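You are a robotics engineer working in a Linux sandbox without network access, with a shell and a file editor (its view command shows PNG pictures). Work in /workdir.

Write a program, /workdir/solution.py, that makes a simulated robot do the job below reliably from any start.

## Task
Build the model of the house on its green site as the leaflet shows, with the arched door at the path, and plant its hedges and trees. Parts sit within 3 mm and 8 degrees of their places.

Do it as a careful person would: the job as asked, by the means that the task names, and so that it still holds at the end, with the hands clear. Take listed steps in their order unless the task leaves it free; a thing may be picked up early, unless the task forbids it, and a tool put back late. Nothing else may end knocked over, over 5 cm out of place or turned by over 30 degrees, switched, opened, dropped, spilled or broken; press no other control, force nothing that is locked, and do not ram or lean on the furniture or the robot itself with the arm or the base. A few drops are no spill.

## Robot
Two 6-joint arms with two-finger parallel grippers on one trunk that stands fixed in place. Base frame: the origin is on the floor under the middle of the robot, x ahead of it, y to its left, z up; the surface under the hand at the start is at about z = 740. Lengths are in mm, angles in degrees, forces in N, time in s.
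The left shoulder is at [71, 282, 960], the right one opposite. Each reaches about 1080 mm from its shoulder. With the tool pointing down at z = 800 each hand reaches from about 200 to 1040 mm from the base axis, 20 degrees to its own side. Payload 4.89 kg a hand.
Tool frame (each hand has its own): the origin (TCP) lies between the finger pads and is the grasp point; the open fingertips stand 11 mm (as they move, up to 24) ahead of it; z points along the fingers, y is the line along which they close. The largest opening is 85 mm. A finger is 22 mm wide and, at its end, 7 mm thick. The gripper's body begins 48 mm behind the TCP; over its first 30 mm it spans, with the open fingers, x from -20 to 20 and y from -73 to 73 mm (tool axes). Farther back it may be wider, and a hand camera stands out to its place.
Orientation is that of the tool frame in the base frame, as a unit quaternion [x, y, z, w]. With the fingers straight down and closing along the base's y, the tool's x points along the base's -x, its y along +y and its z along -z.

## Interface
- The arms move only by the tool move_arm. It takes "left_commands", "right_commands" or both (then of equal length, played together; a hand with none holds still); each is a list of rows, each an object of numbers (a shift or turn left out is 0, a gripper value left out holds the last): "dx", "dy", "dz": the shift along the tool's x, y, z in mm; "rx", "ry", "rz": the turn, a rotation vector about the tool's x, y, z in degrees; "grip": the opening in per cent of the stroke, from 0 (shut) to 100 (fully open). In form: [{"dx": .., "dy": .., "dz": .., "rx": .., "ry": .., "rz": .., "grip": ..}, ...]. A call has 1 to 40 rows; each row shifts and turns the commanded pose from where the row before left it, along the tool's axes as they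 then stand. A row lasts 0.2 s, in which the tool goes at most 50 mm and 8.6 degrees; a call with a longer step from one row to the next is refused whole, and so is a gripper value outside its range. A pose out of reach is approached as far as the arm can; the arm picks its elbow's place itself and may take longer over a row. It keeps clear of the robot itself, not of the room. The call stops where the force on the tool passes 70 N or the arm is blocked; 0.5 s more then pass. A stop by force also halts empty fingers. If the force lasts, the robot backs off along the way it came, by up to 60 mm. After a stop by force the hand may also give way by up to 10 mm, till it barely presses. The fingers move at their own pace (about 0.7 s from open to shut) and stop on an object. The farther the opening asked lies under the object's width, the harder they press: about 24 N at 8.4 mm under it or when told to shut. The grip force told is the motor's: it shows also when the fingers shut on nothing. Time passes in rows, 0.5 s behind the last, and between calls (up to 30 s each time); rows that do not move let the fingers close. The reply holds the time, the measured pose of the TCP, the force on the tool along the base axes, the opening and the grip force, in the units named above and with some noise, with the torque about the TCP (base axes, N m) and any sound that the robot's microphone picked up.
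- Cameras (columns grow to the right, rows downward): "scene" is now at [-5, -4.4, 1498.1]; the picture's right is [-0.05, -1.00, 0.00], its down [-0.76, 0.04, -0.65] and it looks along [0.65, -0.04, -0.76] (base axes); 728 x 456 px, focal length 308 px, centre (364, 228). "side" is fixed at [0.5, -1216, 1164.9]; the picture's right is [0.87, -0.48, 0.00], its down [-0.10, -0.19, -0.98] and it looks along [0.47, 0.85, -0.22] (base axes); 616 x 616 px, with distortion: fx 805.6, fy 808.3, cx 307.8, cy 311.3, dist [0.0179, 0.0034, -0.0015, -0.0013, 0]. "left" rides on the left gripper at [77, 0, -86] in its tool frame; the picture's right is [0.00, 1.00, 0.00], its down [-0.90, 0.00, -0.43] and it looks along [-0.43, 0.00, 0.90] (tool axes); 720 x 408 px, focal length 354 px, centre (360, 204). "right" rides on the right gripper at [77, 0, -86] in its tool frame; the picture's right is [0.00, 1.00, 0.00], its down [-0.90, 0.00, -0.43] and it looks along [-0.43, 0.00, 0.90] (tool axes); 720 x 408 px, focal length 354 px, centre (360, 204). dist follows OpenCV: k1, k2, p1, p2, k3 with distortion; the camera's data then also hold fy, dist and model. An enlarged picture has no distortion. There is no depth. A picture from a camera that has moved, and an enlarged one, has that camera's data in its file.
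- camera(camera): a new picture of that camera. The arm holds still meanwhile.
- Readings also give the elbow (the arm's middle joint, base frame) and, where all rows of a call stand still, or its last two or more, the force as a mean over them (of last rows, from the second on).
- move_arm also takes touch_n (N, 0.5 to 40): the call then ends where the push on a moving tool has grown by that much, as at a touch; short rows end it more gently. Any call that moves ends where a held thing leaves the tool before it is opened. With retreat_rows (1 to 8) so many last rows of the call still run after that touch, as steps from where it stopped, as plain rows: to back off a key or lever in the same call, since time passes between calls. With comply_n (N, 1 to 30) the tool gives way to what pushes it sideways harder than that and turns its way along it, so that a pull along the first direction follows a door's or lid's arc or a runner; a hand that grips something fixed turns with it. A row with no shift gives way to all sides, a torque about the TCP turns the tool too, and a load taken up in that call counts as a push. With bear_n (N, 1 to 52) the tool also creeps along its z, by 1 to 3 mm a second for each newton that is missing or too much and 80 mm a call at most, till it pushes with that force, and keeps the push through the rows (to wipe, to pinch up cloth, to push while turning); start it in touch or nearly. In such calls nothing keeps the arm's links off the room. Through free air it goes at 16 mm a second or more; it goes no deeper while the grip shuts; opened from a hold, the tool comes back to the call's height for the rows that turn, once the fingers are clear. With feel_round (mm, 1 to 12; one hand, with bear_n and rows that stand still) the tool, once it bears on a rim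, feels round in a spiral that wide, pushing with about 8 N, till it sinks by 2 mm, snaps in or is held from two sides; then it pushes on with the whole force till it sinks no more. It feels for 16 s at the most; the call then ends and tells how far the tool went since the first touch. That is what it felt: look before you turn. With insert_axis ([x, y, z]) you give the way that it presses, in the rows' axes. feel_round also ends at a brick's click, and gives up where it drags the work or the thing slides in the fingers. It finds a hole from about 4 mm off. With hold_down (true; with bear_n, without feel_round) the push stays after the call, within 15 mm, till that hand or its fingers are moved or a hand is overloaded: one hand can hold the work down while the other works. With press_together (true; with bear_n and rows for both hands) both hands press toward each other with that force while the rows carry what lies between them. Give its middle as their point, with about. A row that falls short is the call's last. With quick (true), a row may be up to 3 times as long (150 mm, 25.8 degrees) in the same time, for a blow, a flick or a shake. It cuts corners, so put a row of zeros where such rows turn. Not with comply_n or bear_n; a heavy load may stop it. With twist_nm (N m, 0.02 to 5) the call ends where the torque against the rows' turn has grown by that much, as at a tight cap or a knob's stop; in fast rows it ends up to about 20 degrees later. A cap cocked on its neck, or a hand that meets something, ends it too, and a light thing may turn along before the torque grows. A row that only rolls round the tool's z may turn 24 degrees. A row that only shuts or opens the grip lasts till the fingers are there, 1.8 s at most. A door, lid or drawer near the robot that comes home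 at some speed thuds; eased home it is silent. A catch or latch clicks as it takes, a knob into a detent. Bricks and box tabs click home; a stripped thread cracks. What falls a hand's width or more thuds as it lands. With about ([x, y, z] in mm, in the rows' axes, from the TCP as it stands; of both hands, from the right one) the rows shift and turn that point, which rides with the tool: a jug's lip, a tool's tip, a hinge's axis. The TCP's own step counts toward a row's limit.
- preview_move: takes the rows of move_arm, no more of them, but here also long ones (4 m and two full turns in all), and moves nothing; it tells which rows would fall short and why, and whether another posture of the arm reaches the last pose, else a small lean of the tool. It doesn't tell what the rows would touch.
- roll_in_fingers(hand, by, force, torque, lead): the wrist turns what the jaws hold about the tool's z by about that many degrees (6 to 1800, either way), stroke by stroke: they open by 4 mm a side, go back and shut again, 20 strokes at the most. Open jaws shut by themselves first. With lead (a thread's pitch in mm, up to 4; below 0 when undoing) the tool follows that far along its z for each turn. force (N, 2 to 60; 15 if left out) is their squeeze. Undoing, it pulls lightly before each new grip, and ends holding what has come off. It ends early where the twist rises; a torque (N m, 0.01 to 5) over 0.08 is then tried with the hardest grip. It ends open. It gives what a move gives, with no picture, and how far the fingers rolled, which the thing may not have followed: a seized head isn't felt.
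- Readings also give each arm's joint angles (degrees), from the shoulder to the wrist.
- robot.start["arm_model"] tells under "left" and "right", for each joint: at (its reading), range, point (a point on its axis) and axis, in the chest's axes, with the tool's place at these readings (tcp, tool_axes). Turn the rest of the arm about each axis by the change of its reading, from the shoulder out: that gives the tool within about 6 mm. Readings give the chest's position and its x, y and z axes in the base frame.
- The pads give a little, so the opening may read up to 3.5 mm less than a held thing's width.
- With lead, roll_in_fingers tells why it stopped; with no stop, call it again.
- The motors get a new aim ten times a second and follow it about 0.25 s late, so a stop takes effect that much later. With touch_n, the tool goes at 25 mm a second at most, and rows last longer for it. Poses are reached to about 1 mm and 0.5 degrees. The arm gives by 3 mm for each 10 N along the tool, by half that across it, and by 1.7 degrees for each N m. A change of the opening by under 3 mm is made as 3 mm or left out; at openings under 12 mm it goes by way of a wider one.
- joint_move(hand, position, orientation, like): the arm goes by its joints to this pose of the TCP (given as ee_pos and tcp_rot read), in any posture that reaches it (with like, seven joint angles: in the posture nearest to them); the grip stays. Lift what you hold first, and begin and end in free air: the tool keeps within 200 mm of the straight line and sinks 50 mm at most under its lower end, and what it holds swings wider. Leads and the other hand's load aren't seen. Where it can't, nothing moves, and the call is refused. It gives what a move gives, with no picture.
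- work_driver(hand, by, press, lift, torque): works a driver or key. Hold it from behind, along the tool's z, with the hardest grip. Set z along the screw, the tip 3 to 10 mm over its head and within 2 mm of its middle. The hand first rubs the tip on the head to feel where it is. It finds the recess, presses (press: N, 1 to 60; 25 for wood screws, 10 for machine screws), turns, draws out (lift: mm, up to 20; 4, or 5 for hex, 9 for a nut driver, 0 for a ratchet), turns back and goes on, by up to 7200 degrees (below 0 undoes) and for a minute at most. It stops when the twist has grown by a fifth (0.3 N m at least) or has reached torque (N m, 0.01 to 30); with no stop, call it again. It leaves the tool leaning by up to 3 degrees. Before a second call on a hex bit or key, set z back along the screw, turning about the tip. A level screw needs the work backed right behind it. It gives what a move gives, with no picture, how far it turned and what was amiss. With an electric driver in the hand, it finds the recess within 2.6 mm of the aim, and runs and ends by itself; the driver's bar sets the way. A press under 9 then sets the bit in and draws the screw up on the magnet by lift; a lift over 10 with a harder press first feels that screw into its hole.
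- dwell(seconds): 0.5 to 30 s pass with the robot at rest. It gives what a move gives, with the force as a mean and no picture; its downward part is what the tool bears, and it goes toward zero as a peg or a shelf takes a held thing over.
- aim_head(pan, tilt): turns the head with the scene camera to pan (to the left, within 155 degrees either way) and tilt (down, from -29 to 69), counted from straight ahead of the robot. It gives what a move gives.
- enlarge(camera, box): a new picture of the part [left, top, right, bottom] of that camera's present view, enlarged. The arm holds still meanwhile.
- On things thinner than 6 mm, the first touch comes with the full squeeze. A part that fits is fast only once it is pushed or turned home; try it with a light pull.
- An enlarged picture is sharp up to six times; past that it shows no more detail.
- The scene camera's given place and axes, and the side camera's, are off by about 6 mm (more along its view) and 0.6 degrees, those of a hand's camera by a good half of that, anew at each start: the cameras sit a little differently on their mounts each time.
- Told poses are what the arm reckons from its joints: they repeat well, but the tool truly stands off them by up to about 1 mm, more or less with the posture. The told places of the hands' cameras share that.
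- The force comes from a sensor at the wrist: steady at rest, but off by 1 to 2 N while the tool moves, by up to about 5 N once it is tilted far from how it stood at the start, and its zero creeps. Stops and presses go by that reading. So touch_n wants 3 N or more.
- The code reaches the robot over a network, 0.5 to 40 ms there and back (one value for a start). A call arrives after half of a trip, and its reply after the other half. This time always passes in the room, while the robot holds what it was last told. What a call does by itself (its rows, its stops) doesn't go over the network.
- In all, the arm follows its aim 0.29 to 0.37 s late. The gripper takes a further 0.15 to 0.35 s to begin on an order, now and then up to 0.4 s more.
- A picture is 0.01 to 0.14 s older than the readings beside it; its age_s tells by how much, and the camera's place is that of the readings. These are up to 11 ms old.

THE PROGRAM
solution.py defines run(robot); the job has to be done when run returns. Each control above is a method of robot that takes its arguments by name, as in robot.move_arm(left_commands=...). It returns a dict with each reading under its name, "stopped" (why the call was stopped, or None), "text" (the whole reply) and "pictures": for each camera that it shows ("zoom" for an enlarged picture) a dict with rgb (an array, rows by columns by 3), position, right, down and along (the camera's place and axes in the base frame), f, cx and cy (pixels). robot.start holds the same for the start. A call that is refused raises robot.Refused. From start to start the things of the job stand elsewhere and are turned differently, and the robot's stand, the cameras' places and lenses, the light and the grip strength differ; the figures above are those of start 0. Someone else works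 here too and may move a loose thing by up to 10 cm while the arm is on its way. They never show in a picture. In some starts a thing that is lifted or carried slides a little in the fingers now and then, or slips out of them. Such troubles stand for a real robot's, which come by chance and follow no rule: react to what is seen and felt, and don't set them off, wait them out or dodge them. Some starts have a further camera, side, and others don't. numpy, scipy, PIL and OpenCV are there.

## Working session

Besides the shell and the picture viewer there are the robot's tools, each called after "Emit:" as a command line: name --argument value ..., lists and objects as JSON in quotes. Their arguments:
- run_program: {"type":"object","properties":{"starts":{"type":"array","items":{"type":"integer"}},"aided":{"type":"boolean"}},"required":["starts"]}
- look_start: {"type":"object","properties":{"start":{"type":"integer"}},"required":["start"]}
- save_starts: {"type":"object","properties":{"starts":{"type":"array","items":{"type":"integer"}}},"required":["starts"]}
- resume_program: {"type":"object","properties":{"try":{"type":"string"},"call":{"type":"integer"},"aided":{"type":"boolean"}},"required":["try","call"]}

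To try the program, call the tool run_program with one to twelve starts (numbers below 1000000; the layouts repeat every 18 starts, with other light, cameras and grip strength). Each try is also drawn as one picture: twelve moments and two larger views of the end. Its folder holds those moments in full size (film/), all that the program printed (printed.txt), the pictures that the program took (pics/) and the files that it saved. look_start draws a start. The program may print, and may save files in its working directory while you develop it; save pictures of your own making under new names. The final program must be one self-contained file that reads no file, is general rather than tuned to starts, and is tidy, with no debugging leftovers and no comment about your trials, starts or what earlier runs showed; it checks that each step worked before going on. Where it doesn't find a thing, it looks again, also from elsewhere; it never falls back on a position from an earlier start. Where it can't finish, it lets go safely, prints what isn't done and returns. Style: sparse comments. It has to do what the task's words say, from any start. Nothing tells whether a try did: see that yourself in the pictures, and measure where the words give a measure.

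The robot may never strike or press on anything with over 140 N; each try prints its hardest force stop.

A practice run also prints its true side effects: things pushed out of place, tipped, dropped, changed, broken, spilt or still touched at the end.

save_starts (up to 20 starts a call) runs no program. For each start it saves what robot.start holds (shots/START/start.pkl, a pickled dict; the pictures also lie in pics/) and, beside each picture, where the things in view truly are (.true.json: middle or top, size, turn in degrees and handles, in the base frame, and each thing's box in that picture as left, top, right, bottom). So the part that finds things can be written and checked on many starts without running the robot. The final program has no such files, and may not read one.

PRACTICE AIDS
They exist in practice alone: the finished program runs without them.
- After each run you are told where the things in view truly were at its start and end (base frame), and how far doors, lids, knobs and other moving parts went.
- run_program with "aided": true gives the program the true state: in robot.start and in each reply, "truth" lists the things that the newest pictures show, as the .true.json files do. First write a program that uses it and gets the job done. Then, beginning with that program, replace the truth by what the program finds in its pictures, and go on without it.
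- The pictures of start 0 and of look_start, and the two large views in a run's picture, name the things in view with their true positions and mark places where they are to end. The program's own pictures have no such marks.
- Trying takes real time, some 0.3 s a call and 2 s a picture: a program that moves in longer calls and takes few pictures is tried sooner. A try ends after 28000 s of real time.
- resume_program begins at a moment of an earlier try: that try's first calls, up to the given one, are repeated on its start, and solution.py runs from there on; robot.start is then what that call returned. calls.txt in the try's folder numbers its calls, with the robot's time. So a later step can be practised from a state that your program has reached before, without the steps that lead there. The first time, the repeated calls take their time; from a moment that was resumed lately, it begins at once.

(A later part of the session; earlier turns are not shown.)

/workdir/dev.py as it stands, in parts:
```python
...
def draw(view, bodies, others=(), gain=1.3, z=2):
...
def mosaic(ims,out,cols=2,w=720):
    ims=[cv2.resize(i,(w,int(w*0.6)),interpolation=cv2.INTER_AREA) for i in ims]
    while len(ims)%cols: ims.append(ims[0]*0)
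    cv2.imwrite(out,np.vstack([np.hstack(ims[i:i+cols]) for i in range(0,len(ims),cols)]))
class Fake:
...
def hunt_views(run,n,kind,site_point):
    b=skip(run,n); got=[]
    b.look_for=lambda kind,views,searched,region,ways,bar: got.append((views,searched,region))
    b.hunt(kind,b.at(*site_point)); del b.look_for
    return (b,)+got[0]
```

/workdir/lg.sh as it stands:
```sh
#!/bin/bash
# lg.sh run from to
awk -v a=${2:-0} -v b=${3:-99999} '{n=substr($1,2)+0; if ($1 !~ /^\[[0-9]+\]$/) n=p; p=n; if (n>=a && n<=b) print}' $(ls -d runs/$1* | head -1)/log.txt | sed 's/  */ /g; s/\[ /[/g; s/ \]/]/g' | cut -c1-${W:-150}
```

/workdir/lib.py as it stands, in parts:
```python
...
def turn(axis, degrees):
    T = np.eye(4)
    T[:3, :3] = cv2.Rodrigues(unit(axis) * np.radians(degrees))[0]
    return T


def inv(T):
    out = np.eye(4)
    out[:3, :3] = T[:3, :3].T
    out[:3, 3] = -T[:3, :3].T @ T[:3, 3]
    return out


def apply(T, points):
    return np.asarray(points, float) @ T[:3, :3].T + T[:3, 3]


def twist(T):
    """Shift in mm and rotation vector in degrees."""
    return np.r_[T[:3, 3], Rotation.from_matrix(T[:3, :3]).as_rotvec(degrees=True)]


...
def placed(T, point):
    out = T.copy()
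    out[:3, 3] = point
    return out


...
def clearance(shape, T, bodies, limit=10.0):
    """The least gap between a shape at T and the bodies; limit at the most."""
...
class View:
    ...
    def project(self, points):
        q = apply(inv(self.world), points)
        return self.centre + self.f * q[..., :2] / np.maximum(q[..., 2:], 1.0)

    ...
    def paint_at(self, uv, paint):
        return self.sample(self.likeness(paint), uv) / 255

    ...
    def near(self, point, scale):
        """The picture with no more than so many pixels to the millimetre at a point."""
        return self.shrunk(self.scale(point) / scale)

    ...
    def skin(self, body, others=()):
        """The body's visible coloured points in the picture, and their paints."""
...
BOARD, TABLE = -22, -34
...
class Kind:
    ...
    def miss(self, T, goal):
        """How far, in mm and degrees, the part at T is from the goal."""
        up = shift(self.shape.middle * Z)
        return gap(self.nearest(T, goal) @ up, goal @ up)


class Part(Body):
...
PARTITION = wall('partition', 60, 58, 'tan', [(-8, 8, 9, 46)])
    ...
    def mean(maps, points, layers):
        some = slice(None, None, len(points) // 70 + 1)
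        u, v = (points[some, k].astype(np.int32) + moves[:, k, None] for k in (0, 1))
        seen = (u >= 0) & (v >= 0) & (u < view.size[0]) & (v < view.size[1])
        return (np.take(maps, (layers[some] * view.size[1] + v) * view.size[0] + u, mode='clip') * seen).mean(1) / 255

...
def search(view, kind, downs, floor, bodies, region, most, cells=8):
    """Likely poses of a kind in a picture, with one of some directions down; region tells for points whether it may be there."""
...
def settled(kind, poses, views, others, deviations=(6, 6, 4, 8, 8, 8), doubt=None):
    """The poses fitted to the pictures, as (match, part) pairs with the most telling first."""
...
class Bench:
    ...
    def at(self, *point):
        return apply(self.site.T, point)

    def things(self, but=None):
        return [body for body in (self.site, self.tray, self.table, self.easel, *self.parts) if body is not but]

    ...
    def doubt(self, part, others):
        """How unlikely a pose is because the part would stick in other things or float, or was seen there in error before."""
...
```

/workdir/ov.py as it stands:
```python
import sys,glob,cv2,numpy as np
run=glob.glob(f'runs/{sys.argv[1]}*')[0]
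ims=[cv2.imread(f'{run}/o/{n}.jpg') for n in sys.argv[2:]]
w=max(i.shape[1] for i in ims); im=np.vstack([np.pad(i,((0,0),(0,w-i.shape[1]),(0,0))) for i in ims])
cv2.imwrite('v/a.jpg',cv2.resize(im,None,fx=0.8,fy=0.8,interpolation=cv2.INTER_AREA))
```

```bash
cd /workdir && cat src/e_plan.py src/b_models.py
```

```text
# ---------------------------------------------------------------- choosing a grip

Grip = namedtuple('Grip', 'T width cost family')
Stance = namedtuple('Stance', 'cost T opening')
Plan = namedtuple('Plan', 'cost arm grip stance')

MOST_TILT = 62
STANDOFF = 60


@lru_cache(None)
def grips(kind):
    """Every tool pose, in the part's frame, that pinches it; deep grips cost least."""
    out, body = [], [Body(kind.shape)]
    choices = itertools.product(kind.pinches, (1, -1) if kind.order == 1 else (1,), range(-180, 180, 15))
    for family, ((point, axis, width, cost), flip, lean) in enumerate(choices):
        z, R = apply(turn(axis, lean), X if axis is Z else -Z), np.eye(4)
        R[:3, :3] = np.c_[np.cross(axis * flip, z), axis * flip, z]
        for reach, shallow in ((14, 0), (10, 1), (7, 2.5), (4.5, 4.5), (1.7, 7)):
            T = placed(R, point + z * (reach - tip(width)))
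            if clearance(gripper(width + 5), T, body, 2) > 1:
                out.append(Grip(T, width, cost + shallow, family))
    return out


def tilt(T):
    return angle(T[:3, 2], -Z)


def backed(T, by=STANDOFF):
    return T @ shift(0, 0, -by)


def room(T, width, opening, bodies):
    """The least gap round the hand as it comes to T open, shuts there and lifts."""
    least = clearance(gripper(width), T, bodies, 6)
    for pose in [backed(T, d) for d in (0, 20, 40, STANDOFF)] + [shift(0, 0, d) @ T for d in (20, 50) if tilt(T) > 5]:
        if least > 0.6:
            least = clearance(gripper(opening), pose, bodies, least)
    return least


def topples(shape, T, bodies):
    """Whether the shape at T lacks something to rest on to one side of its middle."""
    points = apply(T, shape.cloud)
    borne = points[hidden(points - 3 * Z, points[0] + Z * 1e5, bodies, 0)] - apply(T, shape.middle)
    return not all((borne @ apply(turn(Z, yaw), X) > 6).any() for yaw in range(0, 360, 30))


def postures(kind, T):
    """The poses that look like T; a round part is first rolled so that its y lies level."""
    if not kind.order and abs(T[2, 2]) < 0.995:
        T = T @ turn(Z, heading(T[2, :2]))
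    return [T @ S for S in kind.alike]


class Spot:
    """A pose at which a part is taken or set down, among obstacles.

    margins: how much wider than the part the fingers may open there; extra: a further cost of (arm, hold, width, tool pose).
    """

    def __init__(self, kind, T, bodies, margins, extra=None):
        self.kind, self.poses, self.bodies, self.margins, self.extra = kind, postures(kind, T), bodies, margins, extra

    def lean(self, hold):
        """The least cost of the tool's tilt."""
        least = np.degrees(np.arccos(np.clip(max(-T[2, :3] @ hold[:3, 2] for T in self.poses), -1, 1)))
        return (least / 15) ** 2 if least < MOST_TILT else np.inf

    def stance(self, arm, hold, width, budget, facing_way):
        """The cheapest tool pose to work at with a hold, and the opening to use there."""
        def effort(T):
            return (tilt(T) / 15) ** 2 + angle(T[:3, 0], facing_way) * np.linalg.norm(facing_way) / 300

        best = None
        for T in sorted((pose @ hold for pose in self.poses), key=effort):
            if effort(T) >= budget:
                break
            if tilt(T) > MOST_TILT:
                continue
            free, opening = 0.6, None
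            for margin in self.margins:
                wide = min(85, width + margin)
                least = min(room(T, width, wide, self.bodies), (wide - width) * 0.6)
                if least < free:
                    break
                free, opening = least + 0.01, wide
            cost = effort(T) + (6 - free) ** 2 / 3
            if opening and cost < budget and all(arm.reaches(P, self.bodies) for P in (T, shift(0, 0, 50) @ backed(T))):
                cost += self.extra(arm, hold, width, T) if self.extra else 0
                if cost < budget:
                    best, budget = Stance(cost - 0.3, T, opening), cost - 0.3
        return best

    def plans(self, arm, facing_way, most=14):
        """The cheapest grips that an arm can use here, no two of a family."""
        found = {}
        for grip in sorted(grips(self.kind), key=lambda grip: grip.cost + self.lean(grip.T)):
            if len(found) < most and grip.family not in found and self.lean(grip.T) < np.inf:
                if stance := self.stance(arm, grip.T, grip.width, 60, facing_way):
                    found[grip.family] = Plan(grip.cost + stance.cost + strain(arm, stance.T), arm, grip, stance)
        return sorted(found.values(), key=lambda plan: plan.cost)


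def strain(arm, T):
    return np.linalg.norm(T[:3, 3] - arm.points[0]) / 100


def direct_plan(arms, start, goal):
    """The best arm and grip to take a part from one spot to another."""
    options = []
    for grip, arm in itertools.product(grips(start.kind), arms):
        base, later = grip.cost + strain(arm, start.poses[0]), goal.lean(grip.T)
        options.append((base + start.lean(grip.T) + later, base, later, arm, grip))
    best = Plan(65, None, None, None)
    for bound, base, later, arm, grip in sorted(options, key=lambda option: option[0]):
        if bound >= best.cost:
            break
        pick = start.stance(arm, grip.T, grip.width, best.cost - base - later, 3 * arm.aim[:3, 0])
        place = pick and goal.stance(arm, grip.T, grip.width, best.cost - base - pick.cost, -X)
        if place:
            best = Plan(base + pick.cost + place.cost, arm, grip, pick)
    return best if best.arm else None


def meeting(shape, hands, points, bodies):
    """The lowest pose of a part at which two hands, given as (arm, hold, opening), can both hold it."""
    a, b = (hold[:3, 2] for _, hold, _ in hands)
    R = align(a - b, -Y * hands[0][0].outward)
    down = apply(R, a + b + 0.01 * hands[0][1][:3, 0])
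    R = turn(Y, 180 - np.degrees(np.arctan2(down[0], down[2]))) @ R
    turns = [turn(Z, yaw) @ turn(Y, lean) @ turn(X, roll) @ R for lean in (0, -30, 30, -60, 90, -90, 180) for yaw in (0, 25, -25) for roll in (0, 20, -20)]
    middle = points.mean(0)

    def reached(T, obstacles):
        return all(tilt(T @ hold) < 100 and arm.reaches(backed(T @ hold, d), obstacles) for arm, hold, _ in hands for d in (0, STANDOFF))
    turns = list(itertools.islice((Q for Q in turns if reached(placed(Q, middle), ())), 4))
    for point, Q in itertools.product(points, turns):
        T = placed(Q, point - apply(Q, shape.middle))
        tools = [(gripper(opening), backed(T @ hold, d)) for _, hold, opening in hands for d in (0, STANDOFF)]
        if all(clearance(body, pose, bodies, 18) >= 18 for body, pose in [(shape, T)] + tools) and reached(T, bodies):
            return T


def relay(giver, hold, width, offers, kind, points, bodies, spare):
    """The cheapest of the other arm's plans whose grip it can take from the giver; its stance is that of the meeting."""
    def clear(moving, opening, still, shut):
        return all(clearance(gripper(opening), backed(moving, d), [Body(gripper(shut), still)], spare) >= spare for d in (0, 20, 40, STANDOFF))

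    tries = 0
    for offer, S in itertools.product(offers, kind.alike):
        take, opening, letting = S @ offer.grip.T, min(85, offer.grip.width + 16), min(85, width + 12)
        if tries < 3 and angle(take[:3, 2], hold[:3, 2]) > 55 and clear(take, opening, hold, width) and clear(hold, letting, take, offer.grip.width):
            tries += 1
            T = meeting(kind.shape, [(giver, hold, letting), (offer.arm, take, opening)], points, bodies)
            if T is not None:
                return Plan(offer.cost, offer.arm, offer.grip._replace(T=take), Stance(0, T @ take, opening))


def corner_first(kind, end, side, deep, along, across, pitch, roll):
    """A square foot's pose over its socket, pivoting about one corner that is so deep in and so far past the rim's corner."""
    corner = np.multiply((*kind.foot, 0), (end, side, 0)) / 2
    return shift(corner + (end * along, side * across, kind.depth)) @ turn(Y, end * pitch) @ turn(X, -side * roll) @ shift(-corner - Z * deep)


# ---------------------------------------------------------------- the gripper

DOWN = turn(Y, 180)
CAMERA = shift(77, 0, -86) @ turn(Y, -25.5) @ turn(Z, 90)


def tip(opening):
    """How far the fingertips stand ahead of the TCP."""
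    return np.sqrt(57.5 ** 2 - (opening / 2 - 5.7) ** 2) - 33


@lru_cache(None)
def gripper(opening, grow=0.0):
    shape, half, end = Shape(), opening / 2, tip(opening)
    for side in (-1, 1):
        def block(x, y, z):
            return corners((-x - grow, x + grow), np.multiply(y, side), z)
        pad = (half - grow / 2, half + 7 + grow)
        shape.solid(np.r_[block(11, pad, (end - 37.5, end - 2.5)), block(8.5, pad, (end + grow,))])
        shape.solid(block(7, (half + 6, half + 12.5 + grow), (end - 40, end - 6.5 + grow)))
        shape.solid(np.r_[block(13, (half + 1, half + 14), (end - 38,)), block(14, (half + 31 + grow,), (end - 44,)),
                          block(17, (62 + opening / 7,), (-60, -70 - opening / 4)), block(20, (6, 40), (-80,))])
    shape.solid(np.r_[corners((-20, 20), (-20, 20), (-48,)), corners((-20, 20), (-41, 41), (-78, -101))])
    ring = np.array([[np.cos(t), np.sin(t), 0] for t in np.arange(8) * np.pi / 4])
    shape.solid(np.r_[ring * 40 - Z * 100, ring * 42 - Z * 142, ring * 50 - Z * 200])
    shape.solid(corners((-54, -29), (-17, 17), (-121, -82)))
    return shape.solid(np.r_[corners((64, 92), span(0, 28 + 2 * grow), (-82,)), corners((38, 100 + grow), span(0, 28 + 2 * grow), (-103, -123))])


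# ---------------------------------------------------------------- the kit

BOARD, TABLE = -22, -34
STANDS = [(x, 242, 140) for x in (63, 20, -23, -66)] + [(x, 384, 95) for x in (63, 20, -23, -66)] + [(-109, 384, 60)]
COLUMN_HOLES = [(-184.5, 406), (-184.5, 354)]
RACK_HOLES = [(x, -415.6) for x in (5.4, -74.6, -154.6)]


def grooved(shape, z):
    return shape.rect(span(0, 108.5), span(0, 140.5), z).rect(span(0, 95.5), span(0, 127.5), z)


def site_shape():
    """The site's own frame lies on its top, in the middle of the house, with x away from the path."""
    shape = grooved(Shape('lawn').box((-145, 75), (-160, 140), (BOARD, 0)), 0)
    shape.rect(span(0, 56.5), span(38, 22.5), 0).rect(span(0, 60.5), span(-18, 6.5), 0)
    floor = [(-145, -44.2), (-96.2, -44.2), (-96.2, -78.2), (62.3, -78.2), (62.3, 78.2), (-96.2, 78.2), (-96.2, -1.9), (-145, -1.9)]
    shape.outline([(x, y, 0) for x, y in floor], Z, closed=False)
    for y in (75, -100):
        shape.rect(span(-127, 16.5), span(y, 70.5), 0)
    for x, y in ((-84, 60), (-84, -60), (35, 112), (40, -122), (-45, -122)):
        shape.ring(x, y, 0, 3.6)
    shape.patch((-105, 70), (-155, -85), (0, 0), Z, 'lawn').patch((-105, 70), (85, 135), (0, 0), Z, 'lawn')
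    return shape.patch((-92, -60), (-50, 50), (0, 0), Z, 'white').patch((-42, 42), (-8, 20), (0, 0), Z, 'white')


def tray_shape():
    """The board that the site lies on, with the stands for the parts."""
    shape = Shape().box((-240, 90), (-460, 440), (TABLE, BOARD))
    for x, y, length in STANDS:
        shape.box(span(x, 17.5), span(y, length + 8), (BOARD, -11.3))
    return shape.box((-195.5, -173.5), (340, 420), (BOARD, -7.2)).box((-170, 20.5), (-427.7, -403.5), (BOARD, -7.2))


def easel_shape():
    """The leaflet on its stand, with the origin under its lower edge."""
    sheet = np.array([(0, 211, 2), (0, -211, 2), (150, -211, 262), (150, 211, 262)], float)
    normal = unit((-260, 0, 150))
    shape = Shape('white').solid(np.r_[sheet, corners((200,), (-211, 211), (0,))]).outline(sheet, normal)
    return shape.dots([(150 * s, y, 2 + 260 * s) for s in (0.2, 0.5, 0.8) for y in (-204, -120, 120, 204)], normal, 'white')


def wall_shape(length, height, colour, panes=(), arches=()):
    shape = Shape(colour).box(span(0, length), (-3, 3), (0, height))
    u, z = corners(np.linspace(3 - length / 2, length / 2 - 3, length // 9), (0,), np.linspace(3, height - 3, 8)).T[::2]
    plain = np.ones(len(u), bool)
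    for (u0, u1, z0, z1), side in itertools.product(list(panes) + list(arches), (-1, 1)):
        y, r = 3 * side, (u1 - u0) / 2
        if (u0, u1, z0, z1) in arches:
            top = [(u0 + r + r * np.cos(t), y, z1 - r + r * np.sin(t)) for t in np.linspace(0, np.pi, 7)]
        else:
            top = [(u1, y, z1), (u0, y, z1)]
        shape.outline([(u0, y, z0), (u1, y, z0)] + top, Y * side)
        shape.dots(corners((u0 + r / 2, u1 - r / 2), (2 * side,), (0.6 * z0 + 0.4 * z1,)), Y * side, 'dark')
        plain &= (np.abs(u - u0 - r) > r + 1.5) | (z < z0 - 1.5) | (z > z1 + 1.5)
    for side in (-1, 1):
        shape.dots(np.c_[u, 0 * u + 3 * side, z][plain][::2], Y * side, colour)
        shape.patch(span(side * length / 2, 0), (0, 0), (8, height), X * side, colour)
    return shape.patch(span(0, length), (0, 0), (height, height), Z, colour)


def glazing(*bands):
    return [span(u, 22) + band for u in (-27, 0, 27) for band in bands]


def stairs_shape():
    shape, heights = Shape('oak'), [0] + list(range(13, 56, 7))
    profile = [(-28, 0, 0)]
    for k in range(7):
        x = 8 * k - 28
        shape.solid(corners((x, 28), (-11, 11), heights[k:k + 2]))
        profile += [(x, 0, heights[k + 1]), (x + 8, 0, heights[k + 1])]
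        shape.dots((x + 4, 0, heights[k + 1]), Z, 'oak').dots((x, 0, heights[k + 1] - 3.5), -X, 'oak')
        shape.dots((28, 0, heights[k + 1] - 3.5), X, 'oak').dots((x + 4, 0, 0), -Z, 'oak')
        for side in (-1, 1):
            shape.dots(corners((x + 4,), (11 * side,), (5, heights[k + 1] - 4)), Y * side, 'oak')
    profile = np.array(profile + [(28, 0, 0)], float)
    ends = np.roll(profile, -1, 0)
    normals = np.cross(ends - profile, Y)
    for k, (a, b) in enumerate(zip(profile, ends)):
        shape.edge(a - 11 * Y, a + 11 * Y, normals[k - 1], normals[k])
        for side in (-1, 1):
            shape.edge(a + 11 * side * Y, b + 11 * side * Y, normals[k], Y * side)
    return shape


def canopy_shape():
    shape = grooved(Shape('white').box((-96, 60), (-76, 76), (6, 15.5)), 15.5).box((-29, 5), (-11, 11), (15.5, 51), 'tan')
    shape.patch((-92, -58), (-72, 72), (15.5, 15.5), Z, 'white').patch((-44, 44), (-60, 60), (15.5, 15.5), Z, 'white')
    return shape.solid(corners((-47, 47), (-63, 63), (0, 6)))


def roof_shape():
    shape = Shape('slate').box((-60, 60), (-76, 76), (6, 15), 'slate').box((-14, 14), (-18, 18), (15, 33))
    shape.rect(span(27.8, 18.7), span(45.9, 18.7), 15)
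    for y in (-8, 8):
        shape.rect((-10.8, 10.8), span(y, 13.5), 33).dots(corners((-5, 5), (y,), (33,)), Z, 'dark')
    return shape.solid(corners((-47, 47), (-63, 63), (0, 6)))


def hedge_shape():
    shape, top = Shape('leaf').box((-35, 35), (-8, 8), (0, 21), 'leaf'), corners((-32, 32), (-5, 5), (24,))[[0, 1, 3, 2]]
    for a, b in zip(top, np.roll(top, -1, 0)):
        shape.edge(a, b, Z, Z + unit(np.cross(Z, b - a)), FAINT)
    return shape.solid(np.r_[corners((-35, 35), (-8, 8), (21,)), top]).patch((-32, 32), (0, 0), (24, 24), Z, 'leaf')


def chimney_shape():
    return Shape('brick').box((-9, 9), (-9, 9), (0, 36), 'brick').lathe([(36, 4.9), (44, 4.25)], None, (False, True))


def pegged(colour, peg=None):
    return Shape(colour).lathe([(0, 2.4), (1.7, 3.5), (11, 3.5)], peg, (True, False))


def column_shape():
    shape = pegged('white').lathe([(11, 7), (15, 7)], 'white').lathe([(15, 5), (66, 5)], 'white', (False, False))
    return shape.lathe([(66, 7), (69, 7)], 'white')


def tree_shape(crown, colour):
    shape = pegged(colour, 'bark').lathe([(11, 6.5), (13.5, 6.5), (16.6, 3.5)], 'bark', (True, False))
    return shape.lathe([(16.6, 3.5), (crown[0][0], 3.5)], 'bark', (False, False)).lathe(crown, colour, (False, False))
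```

```bash
cd /workdir && python3 ov.py 031_start503 64 && python3 - <<'E'
from dev import *
f=Fake('runs/031_start503',0)
ims=[cv2.imread(f.files[n]) for n in sorted(f.files) if 54<=n<=67]
print([n for n in sorted(f.files) if 54<=n<=67])
mosaic(ims,'v/b.jpg',3,640)
E
```

```text
[57, 58, 59, 61, 63, 65, 66, 67]
```

View /workdir/v/b.jpg

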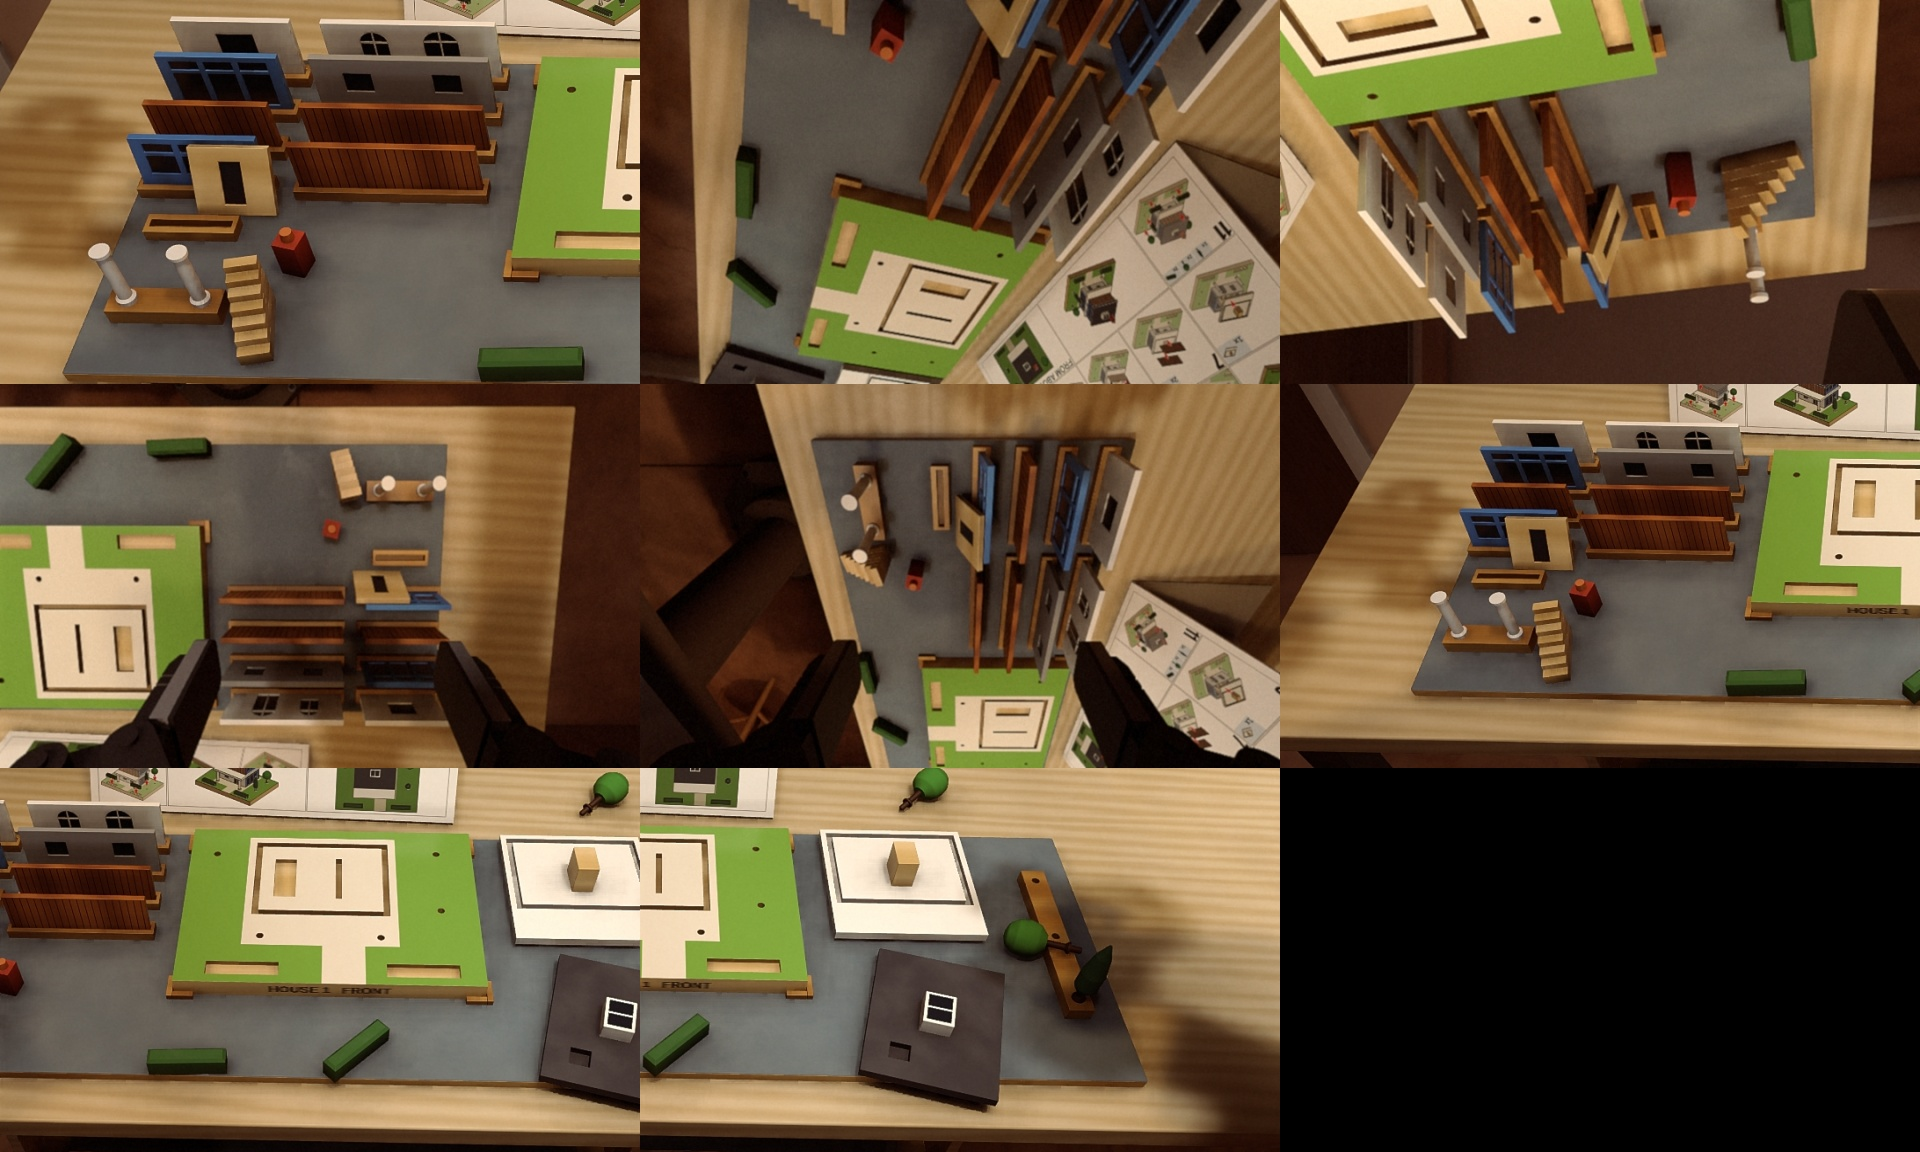

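```bash
cd /workdir && ls runs/031_start503 && cat runs/031_start503/printed.txt | head -30; python3 - <<'E'
from dev import *
f=Fake('runs/031_start503',0)
print(len(f.files), len([r for r in f.R if r['pictures']]), len(f.R))
print([(n,f.files[n].split('/')[-1]) for n in sorted(f.files) if n<=67])
ns=[n for n in sorted(f.files) if n<=46][-12:]
ims=[cv2.imread(f.files[n]) for n in ns]
print(ns)
mosaic(ims,'v/b.jpg',4,480)
E
W=170 ./lg.sh 031_start503 0 57 | tail -50
```

```text
calls.txt
film
film.png
log.txt
o
pics
printed.txt
replies.pkl
solution.py
partition: it is not where it was
partition: it is not where it was
partition: it is not where it was
partition: it is not where it was
partition: it is not where it was
partition: it is not where it was
partition: it is not where it was
partition: it is not where it was
Stopped: it is not where it was
Not in place: partition, staircase, stone wall, arched wall, tall glazed wall, short white wall, column, column, canopy floor, long slatted wall, long slatted wall, low glazed wall, short slatted wall, roof, chimney, cypress, round tree, round tree, hedge, hedge
4714s real, cpu 1780, 285 calls, placed 0
169 170 286
[(3, '004_scene.png'), (4, '005_zoom.png'), (5, '006_zoom.png'), (6, '008_zoom.png'), (8, '011_left.png'), (10, '013_left.png'), (12, '016_left.png'), (14, '018_left.png'), (17, '022_right.png'), (19, '025_right.png'), (21, '027_right.png'), (23, '030_right.png'), (25, '032_zoom.png'), (26, '034_zoom.png'), (27, '035_zoom.png'), (28, '036_zoom.png'), (29, '037_zoom.png'), (30, '038_zoom.png'), (31, '039_zoom.png'), (32, '040_zoom.png'), (34, '042_left.png'), (36, '045_left.png'), (39, '049_right.png'), (41, '051_right.png'), (44, '056_zoom.png'), (45, '057_zoom.png'), (46, '058_left.png'), (57, '072_zoom.png'), (58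, '073_zoom.png'), (59, '074_zoom.png'), (61, '076_left.png'), (63, '079_left.png'), (65, '081_zoom.png'), (66, '083_zoom.png'), (67, '084_zoom.png')]
[28, 29, 30, 31, 32, 34, 36, 39, 41, 44, 45, 46]
[1] send l 10 miss [-0.2 0.4 0.2] [0. -0.1 0.] F [-0.6 0.7 -0.3] T [-9 -8 0] w 85.0 
[2] send r 17 miss [0.1 -0.7 0.2] [0. 0. 0.] F [-0.3 -0.2 0.] T [3 -3 1] w 85.0 
[7] send l 18 miss [0.7 0.1 -0.1] [-0.2 0.1 -0.] F [0.9 1.2 -0.1] T [-19 14 0] w 85.0 
[9] send l 12 miss [0.5 0.4 -0.5] [0.2 -0. 0.1] F [0.5 0.9 -0.2] T [-13 6 -8] w 85.0 
[11] send l 7 miss [0.1 0.1 -0.] [-0.2 -0.3 -0.] F [-0.3 0.1 -0.1] T [-1 -4 3] w 85.0 
[13] send l 13 miss [0.3 0.2 -0.5] [0. 0. 0.] F [0.2 0.8 -0.2] T [-11 3 0] w 85.0 
[15] send l 20 miss [-0.2 -1.2 2.] [0.4 0.2 0.1] F [0.4 1.4 -0.7] T [-25 6 -8] w 85.0 
[16] send r 18 miss [0.2 -0.3 0.3] [-0.3 0. 0.] F [-0.1 -0.2 0.2] T [-1 -3 1] w 85.0 
[18] send r 12 miss [1. 0.5 0.5] [0.3 -0.2 -0.1] F [0.5 -0.9 0.4] T [13 8 8] w 85.0 
[20] send r 7 miss [0. -0. -0.2] [-0.1 0. -0.2] F [-0.4 -0.3 -0.4] T [0 -4 -4] w 85.0 
[22] send r 13 miss [0.1 -0.4 0.4] [0.3 0.3 0.3] F [0. -0.5 0.4] T [6 -1 0] w 85.0 
[24] send r 20 miss [-1.1 0.7 0.7] [0. -0. -0.3] F [0.2 0.1 1.4] T [-14 4 7] w 85.0 
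[29] CAL 11s [700.09, -1.1, 773.66, -0.0, -0.01, -0.11] easel [129.8 67.6 -28.6 -0. 0.3 -2.8] [1.7 -2.7 3.5 -0.1 0.3 -0.2] [-1.5 -2.5 -2.4 0.5 -0.5 -0.2] [-0.4 -2.5 4.4 0
[33] send l 13 miss [-0.3 -0.1 0.8] [-0.1 -0.1 0.] F [-0.9 0.7 0.] T [-10 -11 2] w 85.0 
[35] send l 9 miss [0.8 -0.2 0.3] [-0.1 -0.1 0.] F [-0.1 0.7 0.1] T [-10 -3 2] w 85.0 
[37] send l 13 miss [0.4 -0.1 0.6] [-0. -0.1 0.2] F [1.2 0.7 0.] T [-15 19 -14] w 85.0 
[38] send r 13 miss [-0.5 -0. -1.1] [-0.3 0. 0.] F [-0.1 0.1 0.] T [-1 -3 0] w 85.0 
[40] send r 9 miss [0.1 0. -1.3] [0.1 0. 0.1] F [0.3 -0.1 -0.5] T [-1 5 1] w 85.0 
[42] send r 13 miss [0.7 -0.5 0.1] [-0.2 0. 0.] F [0.5 0. 1.3] T [-12 6 10] w 85.0 
[42] SURVEY 226s missing []
[42] canopy floor [2.9 -272.1 3.2] tilt 0 [-0.6 -1.2 -0.1 0.]
[42] roof [-183.8 -275.1 -5.9] tilt 0 [-0.2 -0.9 -0.3 0.]
[42] hedge [-231.5 117.2 -9.7] tilt 2 [0.8 -0.5 -0.1 0.]
[42] hedge [-215.5 -34.7 -10.] tilt 2 [16.5 -152.4 -0.4 0.]
[42] round tree [164.6 -326. -18.5] tilt 79 
[42] round tree [-87.1 -397.6 -2.3] tilt 95 
[42] chimney [-141.6 298.4 0.4] tilt 2 [1. -0.4 -0. 0.]
[42] staircase [-203.5 312.2 9.1] tilt 13 [-0.9 -1.5 3.7 0.]
[42] STEP 0 partition
[42] plan 1s left 6.0 [0. 0. 31.] w6 stance 0.1 t0 o16
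[43] send l 8 miss [-0.8 0.1 -0.3] [-0. 0.1 -0.2] F [-0.3 0.4 -0.1] T [-7 -4 2] w 85.0 
[46] inspect 1s [-109. 383.6 -18.9 -0.3 -0. -90.1] [0.9 -1.3 -0.2 0.]
[46] plan 0s left 5.6 [0. 0. 31.] w6 stance -0.3 t0 o16
[47] grip 16 16.4 [-0.2 0.2 0.1] 
[48] send l 3 miss [-0.1 0.4 -0.6] [0.3 -0.1 -0.3] F [-0.4 0.2 -0.3] T [-3 -5 0] w 16.4 
[49] send l 15 6 miss [0.4 0.6 -0.2] [0.2 0. 0.3] F [-0.2 0.6 0.] T [-9 -2 2] w 16.4 
[50] send l 1 miss [0.3 0.6 -0.2] [0.2 0. 0.3] F [-0.4 0.8 0.] T [-12 -5 3] w 16.4 
[51] grip 0 5.9 [-1.6 0.8 0.] 
[52] send l 8 miss [-0. 0.3 0.] [0.2 0. 0.3] F [-0.3 0.5 -0.7] T [-8 -4 0] w 5.9 
[53] TEST DROP partition 4 [-84. 290.7 60.8]
[53] TROUBLE it slipped out of the fingers
[54] send l 10 20 miss [0.1 0.1 0.5] [-0.1 -0.1 -0.1] F [-0.3 0.5 0.1] T [-6 -4 -1] w 16.1 
[55] send l 7 miss [-0.3 0.3 0.2] [0. -0.3 -0.] F [0.8 1.1 0.3] T [-17 15 -11] w 16.1 
[56] grip 85 85.0 [0.9 1.1 0.4] 
```

View /workdir/v/b.jpg

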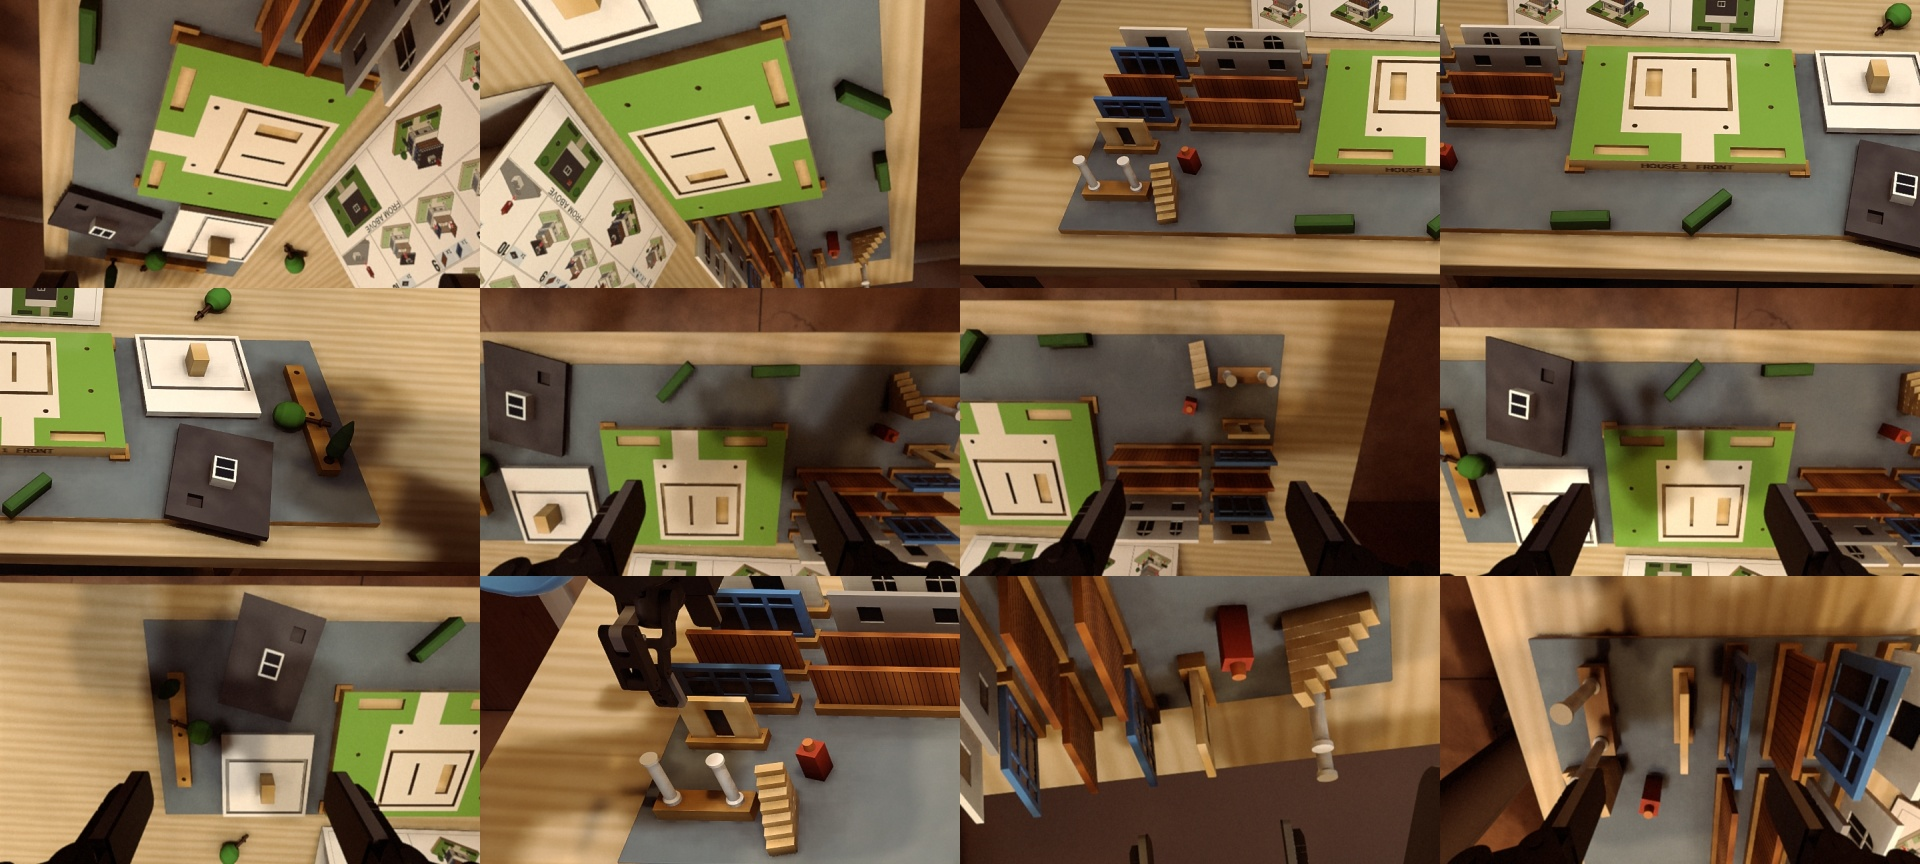

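```bash
cd /workdir && cat hreg.py; cat > t23.py <<'E'
from dev import *
b,views,searched,region=hunt_views('031_start503',54,PARTITION,(-84,290.7,0))
others=b.things()
print([t for t in b.robot.R[63]['truth'] if t['name']=='partition'])
t=[t for t in b.robot.R[63]['truth'] if t['name']=='partition'][0]
for s in (1,-1):
    R=turn(Z,t['yaw'])@turn(X,s*t['tilt'])
    T=placed(R,t['centre']-apply(R,PARTITION.shape.middle))
    m,p=settled(PARTITION,[T],views,others)[0]
    print(s,m.edges,m.colours,m.quality,b.doubt(p,others),twist(inv(b.site.T)@p.T), clearance(p.shape,p.T,others,25))
    if m.quality>.6: best=p
for v in views:
    d,paints=v.skin(best,others); print(len(d), [(c,v.paint_at(d[paints==c],c).mean().round(2)) for c in set(paints)])
mosaic([draw(v.near(best.middle,2) if 0 else v,[best],others) for v in views],'v/b.jpg',3,640)
t0=time.time()
floor=b.at(0,0,BOARD)[2]
for v in searched:
    P=search(v,PARTITION,PARTITION.any_way,floor,others,region,25,21)
    print([ (round(np.linalg.norm(v.project(apply(T,PARTITION.shape.middle))-v.project(best.middle))),round(PARTITION.miss(T,best.T)[1])) for T in P],time.time()-t0)
E
ls runs/031_start503/o | grep -E "^5[0-9]_"; python3 t23.py
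```

```text
import os; os.environ['OMP_NUM_THREADS']=os.environ['OPENBLAS_NUM_THREADS']='1'
from dev import *
cv2.setNumThreads(1)
H=pickle.load(open('hset.pkl','rb'))
K={k.name:k for k in globals().values() if isinstance(k,Kind)}
known={'029_start18001':[-126.6,33.4,6],'029_start54004':[8.6,242,14.5],'028_start4101':[19.4,242.6,13.9],'028_start12989':[-261.2,412.8,0.9]}
cases=[h for h in H if not h[4]]+[h for h in H if h[4] and h[0] in known and h[1]<390 and not (h[0].endswith('54004') and h[1]>230)]+[h for h in H if h[4] and h[0]=='026_start29']
sel=sys.argv[3:] 
for run,n,end,name,miss,pos,tl in cases[int(sys.argv[1])::int(sys.argv[2])]:
    if sel and not any(s in f'{run}/{n}/{name}' for s in sel): continue
    try:
        b=skip(run,n); f=b.robot
        last=max(i for i in f.files if i<=end and 'zoom' not in f.files[i]); pic=list(f.R[last]['pictures'].values())[0]
        eye,al=np.array(pic['position']),np.array(pic['along']); point=eye+al*(b.at(0,0,0)[2]-eye[2])/al[2]
        kind=K[name]; before=list(b.parts); t=time.time(); b.hunt(kind,point)
        new=[p for p in b.parts if p not in before]; want=np.array(pos or known.get(run,[0,0,0]),float)
        loc=lambda p:apply(inv(b.site.T),p)
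        rng=np.linalg.norm((loc(point)-want)[:2])
        print(run[:3],run[9:],n,name,'was','miss' if miss else tl,f'range {rng:.0f} {time.time()-t:.0f}s ->',[(int(np.linalg.norm(loc(p.middle)-want)),round(tilt(p.T@DOWN))) for p in new],flush=True)
    except Exception as e: print(run,n,'ERR',repr(e)[:80],flush=True)
54_hunt.pkl
[{'name': 'partition', 'centre': [622.0, 356.0, 779.0], 'size': [60.0, 6.0, 58.0], 'yaw': -90.0, 'tilt': 24, 'foot_top_z': [752.0, 807.0]}]
1 0.25513333926611487 0.6858288770053477 0.3843420005878847 0.02892856432133499 [-70.66 357.45 -23.58  15.39 -12.49 -84.66] -3.4464282160667494
-1 0.9545835860117242 0.8826305743536352 0.9329976825142975 0.2674967885234802 [-89.81 355.96 -21.04 -18.87  19.08 -88.6 ] -2.8748394261740096
29 [(np.str_('dark'), np.float64(1.0)), (np.str_('tan'), np.float64(0.84))]
7 [(np.str_('tan'), np.float64(0.96))]
27 [(np.str_('tan'), np.float64(0.83))]
22 [(np.str_('dark'), np.float64(0.94)), (np.str_('tan'), np.float64(0.98))]
28 [(np.str_('dark'), np.float64(0.95)), (np.str_('tan'), np.float64(0.87))]
[(230, 128), (235, 92), (229, 67), (235, 118), (229, 131), (197, 116), (232, 102), (249, 68), (252, 74), (184, 118), (197, 127), (229, 74), (161, 81), (229, 67), (216, 128), (229, 70), (184, 107), (199, 114), (161, 90), (229, 124), (197, 125), (145, 80), (184, 110), (156, 129), (148, 124)] 10.73027515411377
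[(195, 138), (195, 61), (200, 13), (192, 152), (198, 118), (198, 125), (194, 14), (192, 60), (191, 103), (207, 83), (191, 30), (201, 164), (203, 96), (204, 118), (206, 49), (197, 152), (209, 147), (186, 24), (212, 44), (204, 25), (207, 117), (205, 22), (199, 70), (207, 145), (200, 46)] 23.833866357803345
[(182, 168), (181, 155), (188, 101), (181, 27), (184, 8), (180, 103), (182, 14), (181, 101), (185, 48), (186, 64), (180, 116), (188, 76), (188, 138), (181, 44), (183, 132), (180, 29), (183, 26), (181, 65), (177, 19), (174, 70), (175, 74), (183, 163), (173, 136), (174, 47), (188, 16)] 36.65642237663269
```

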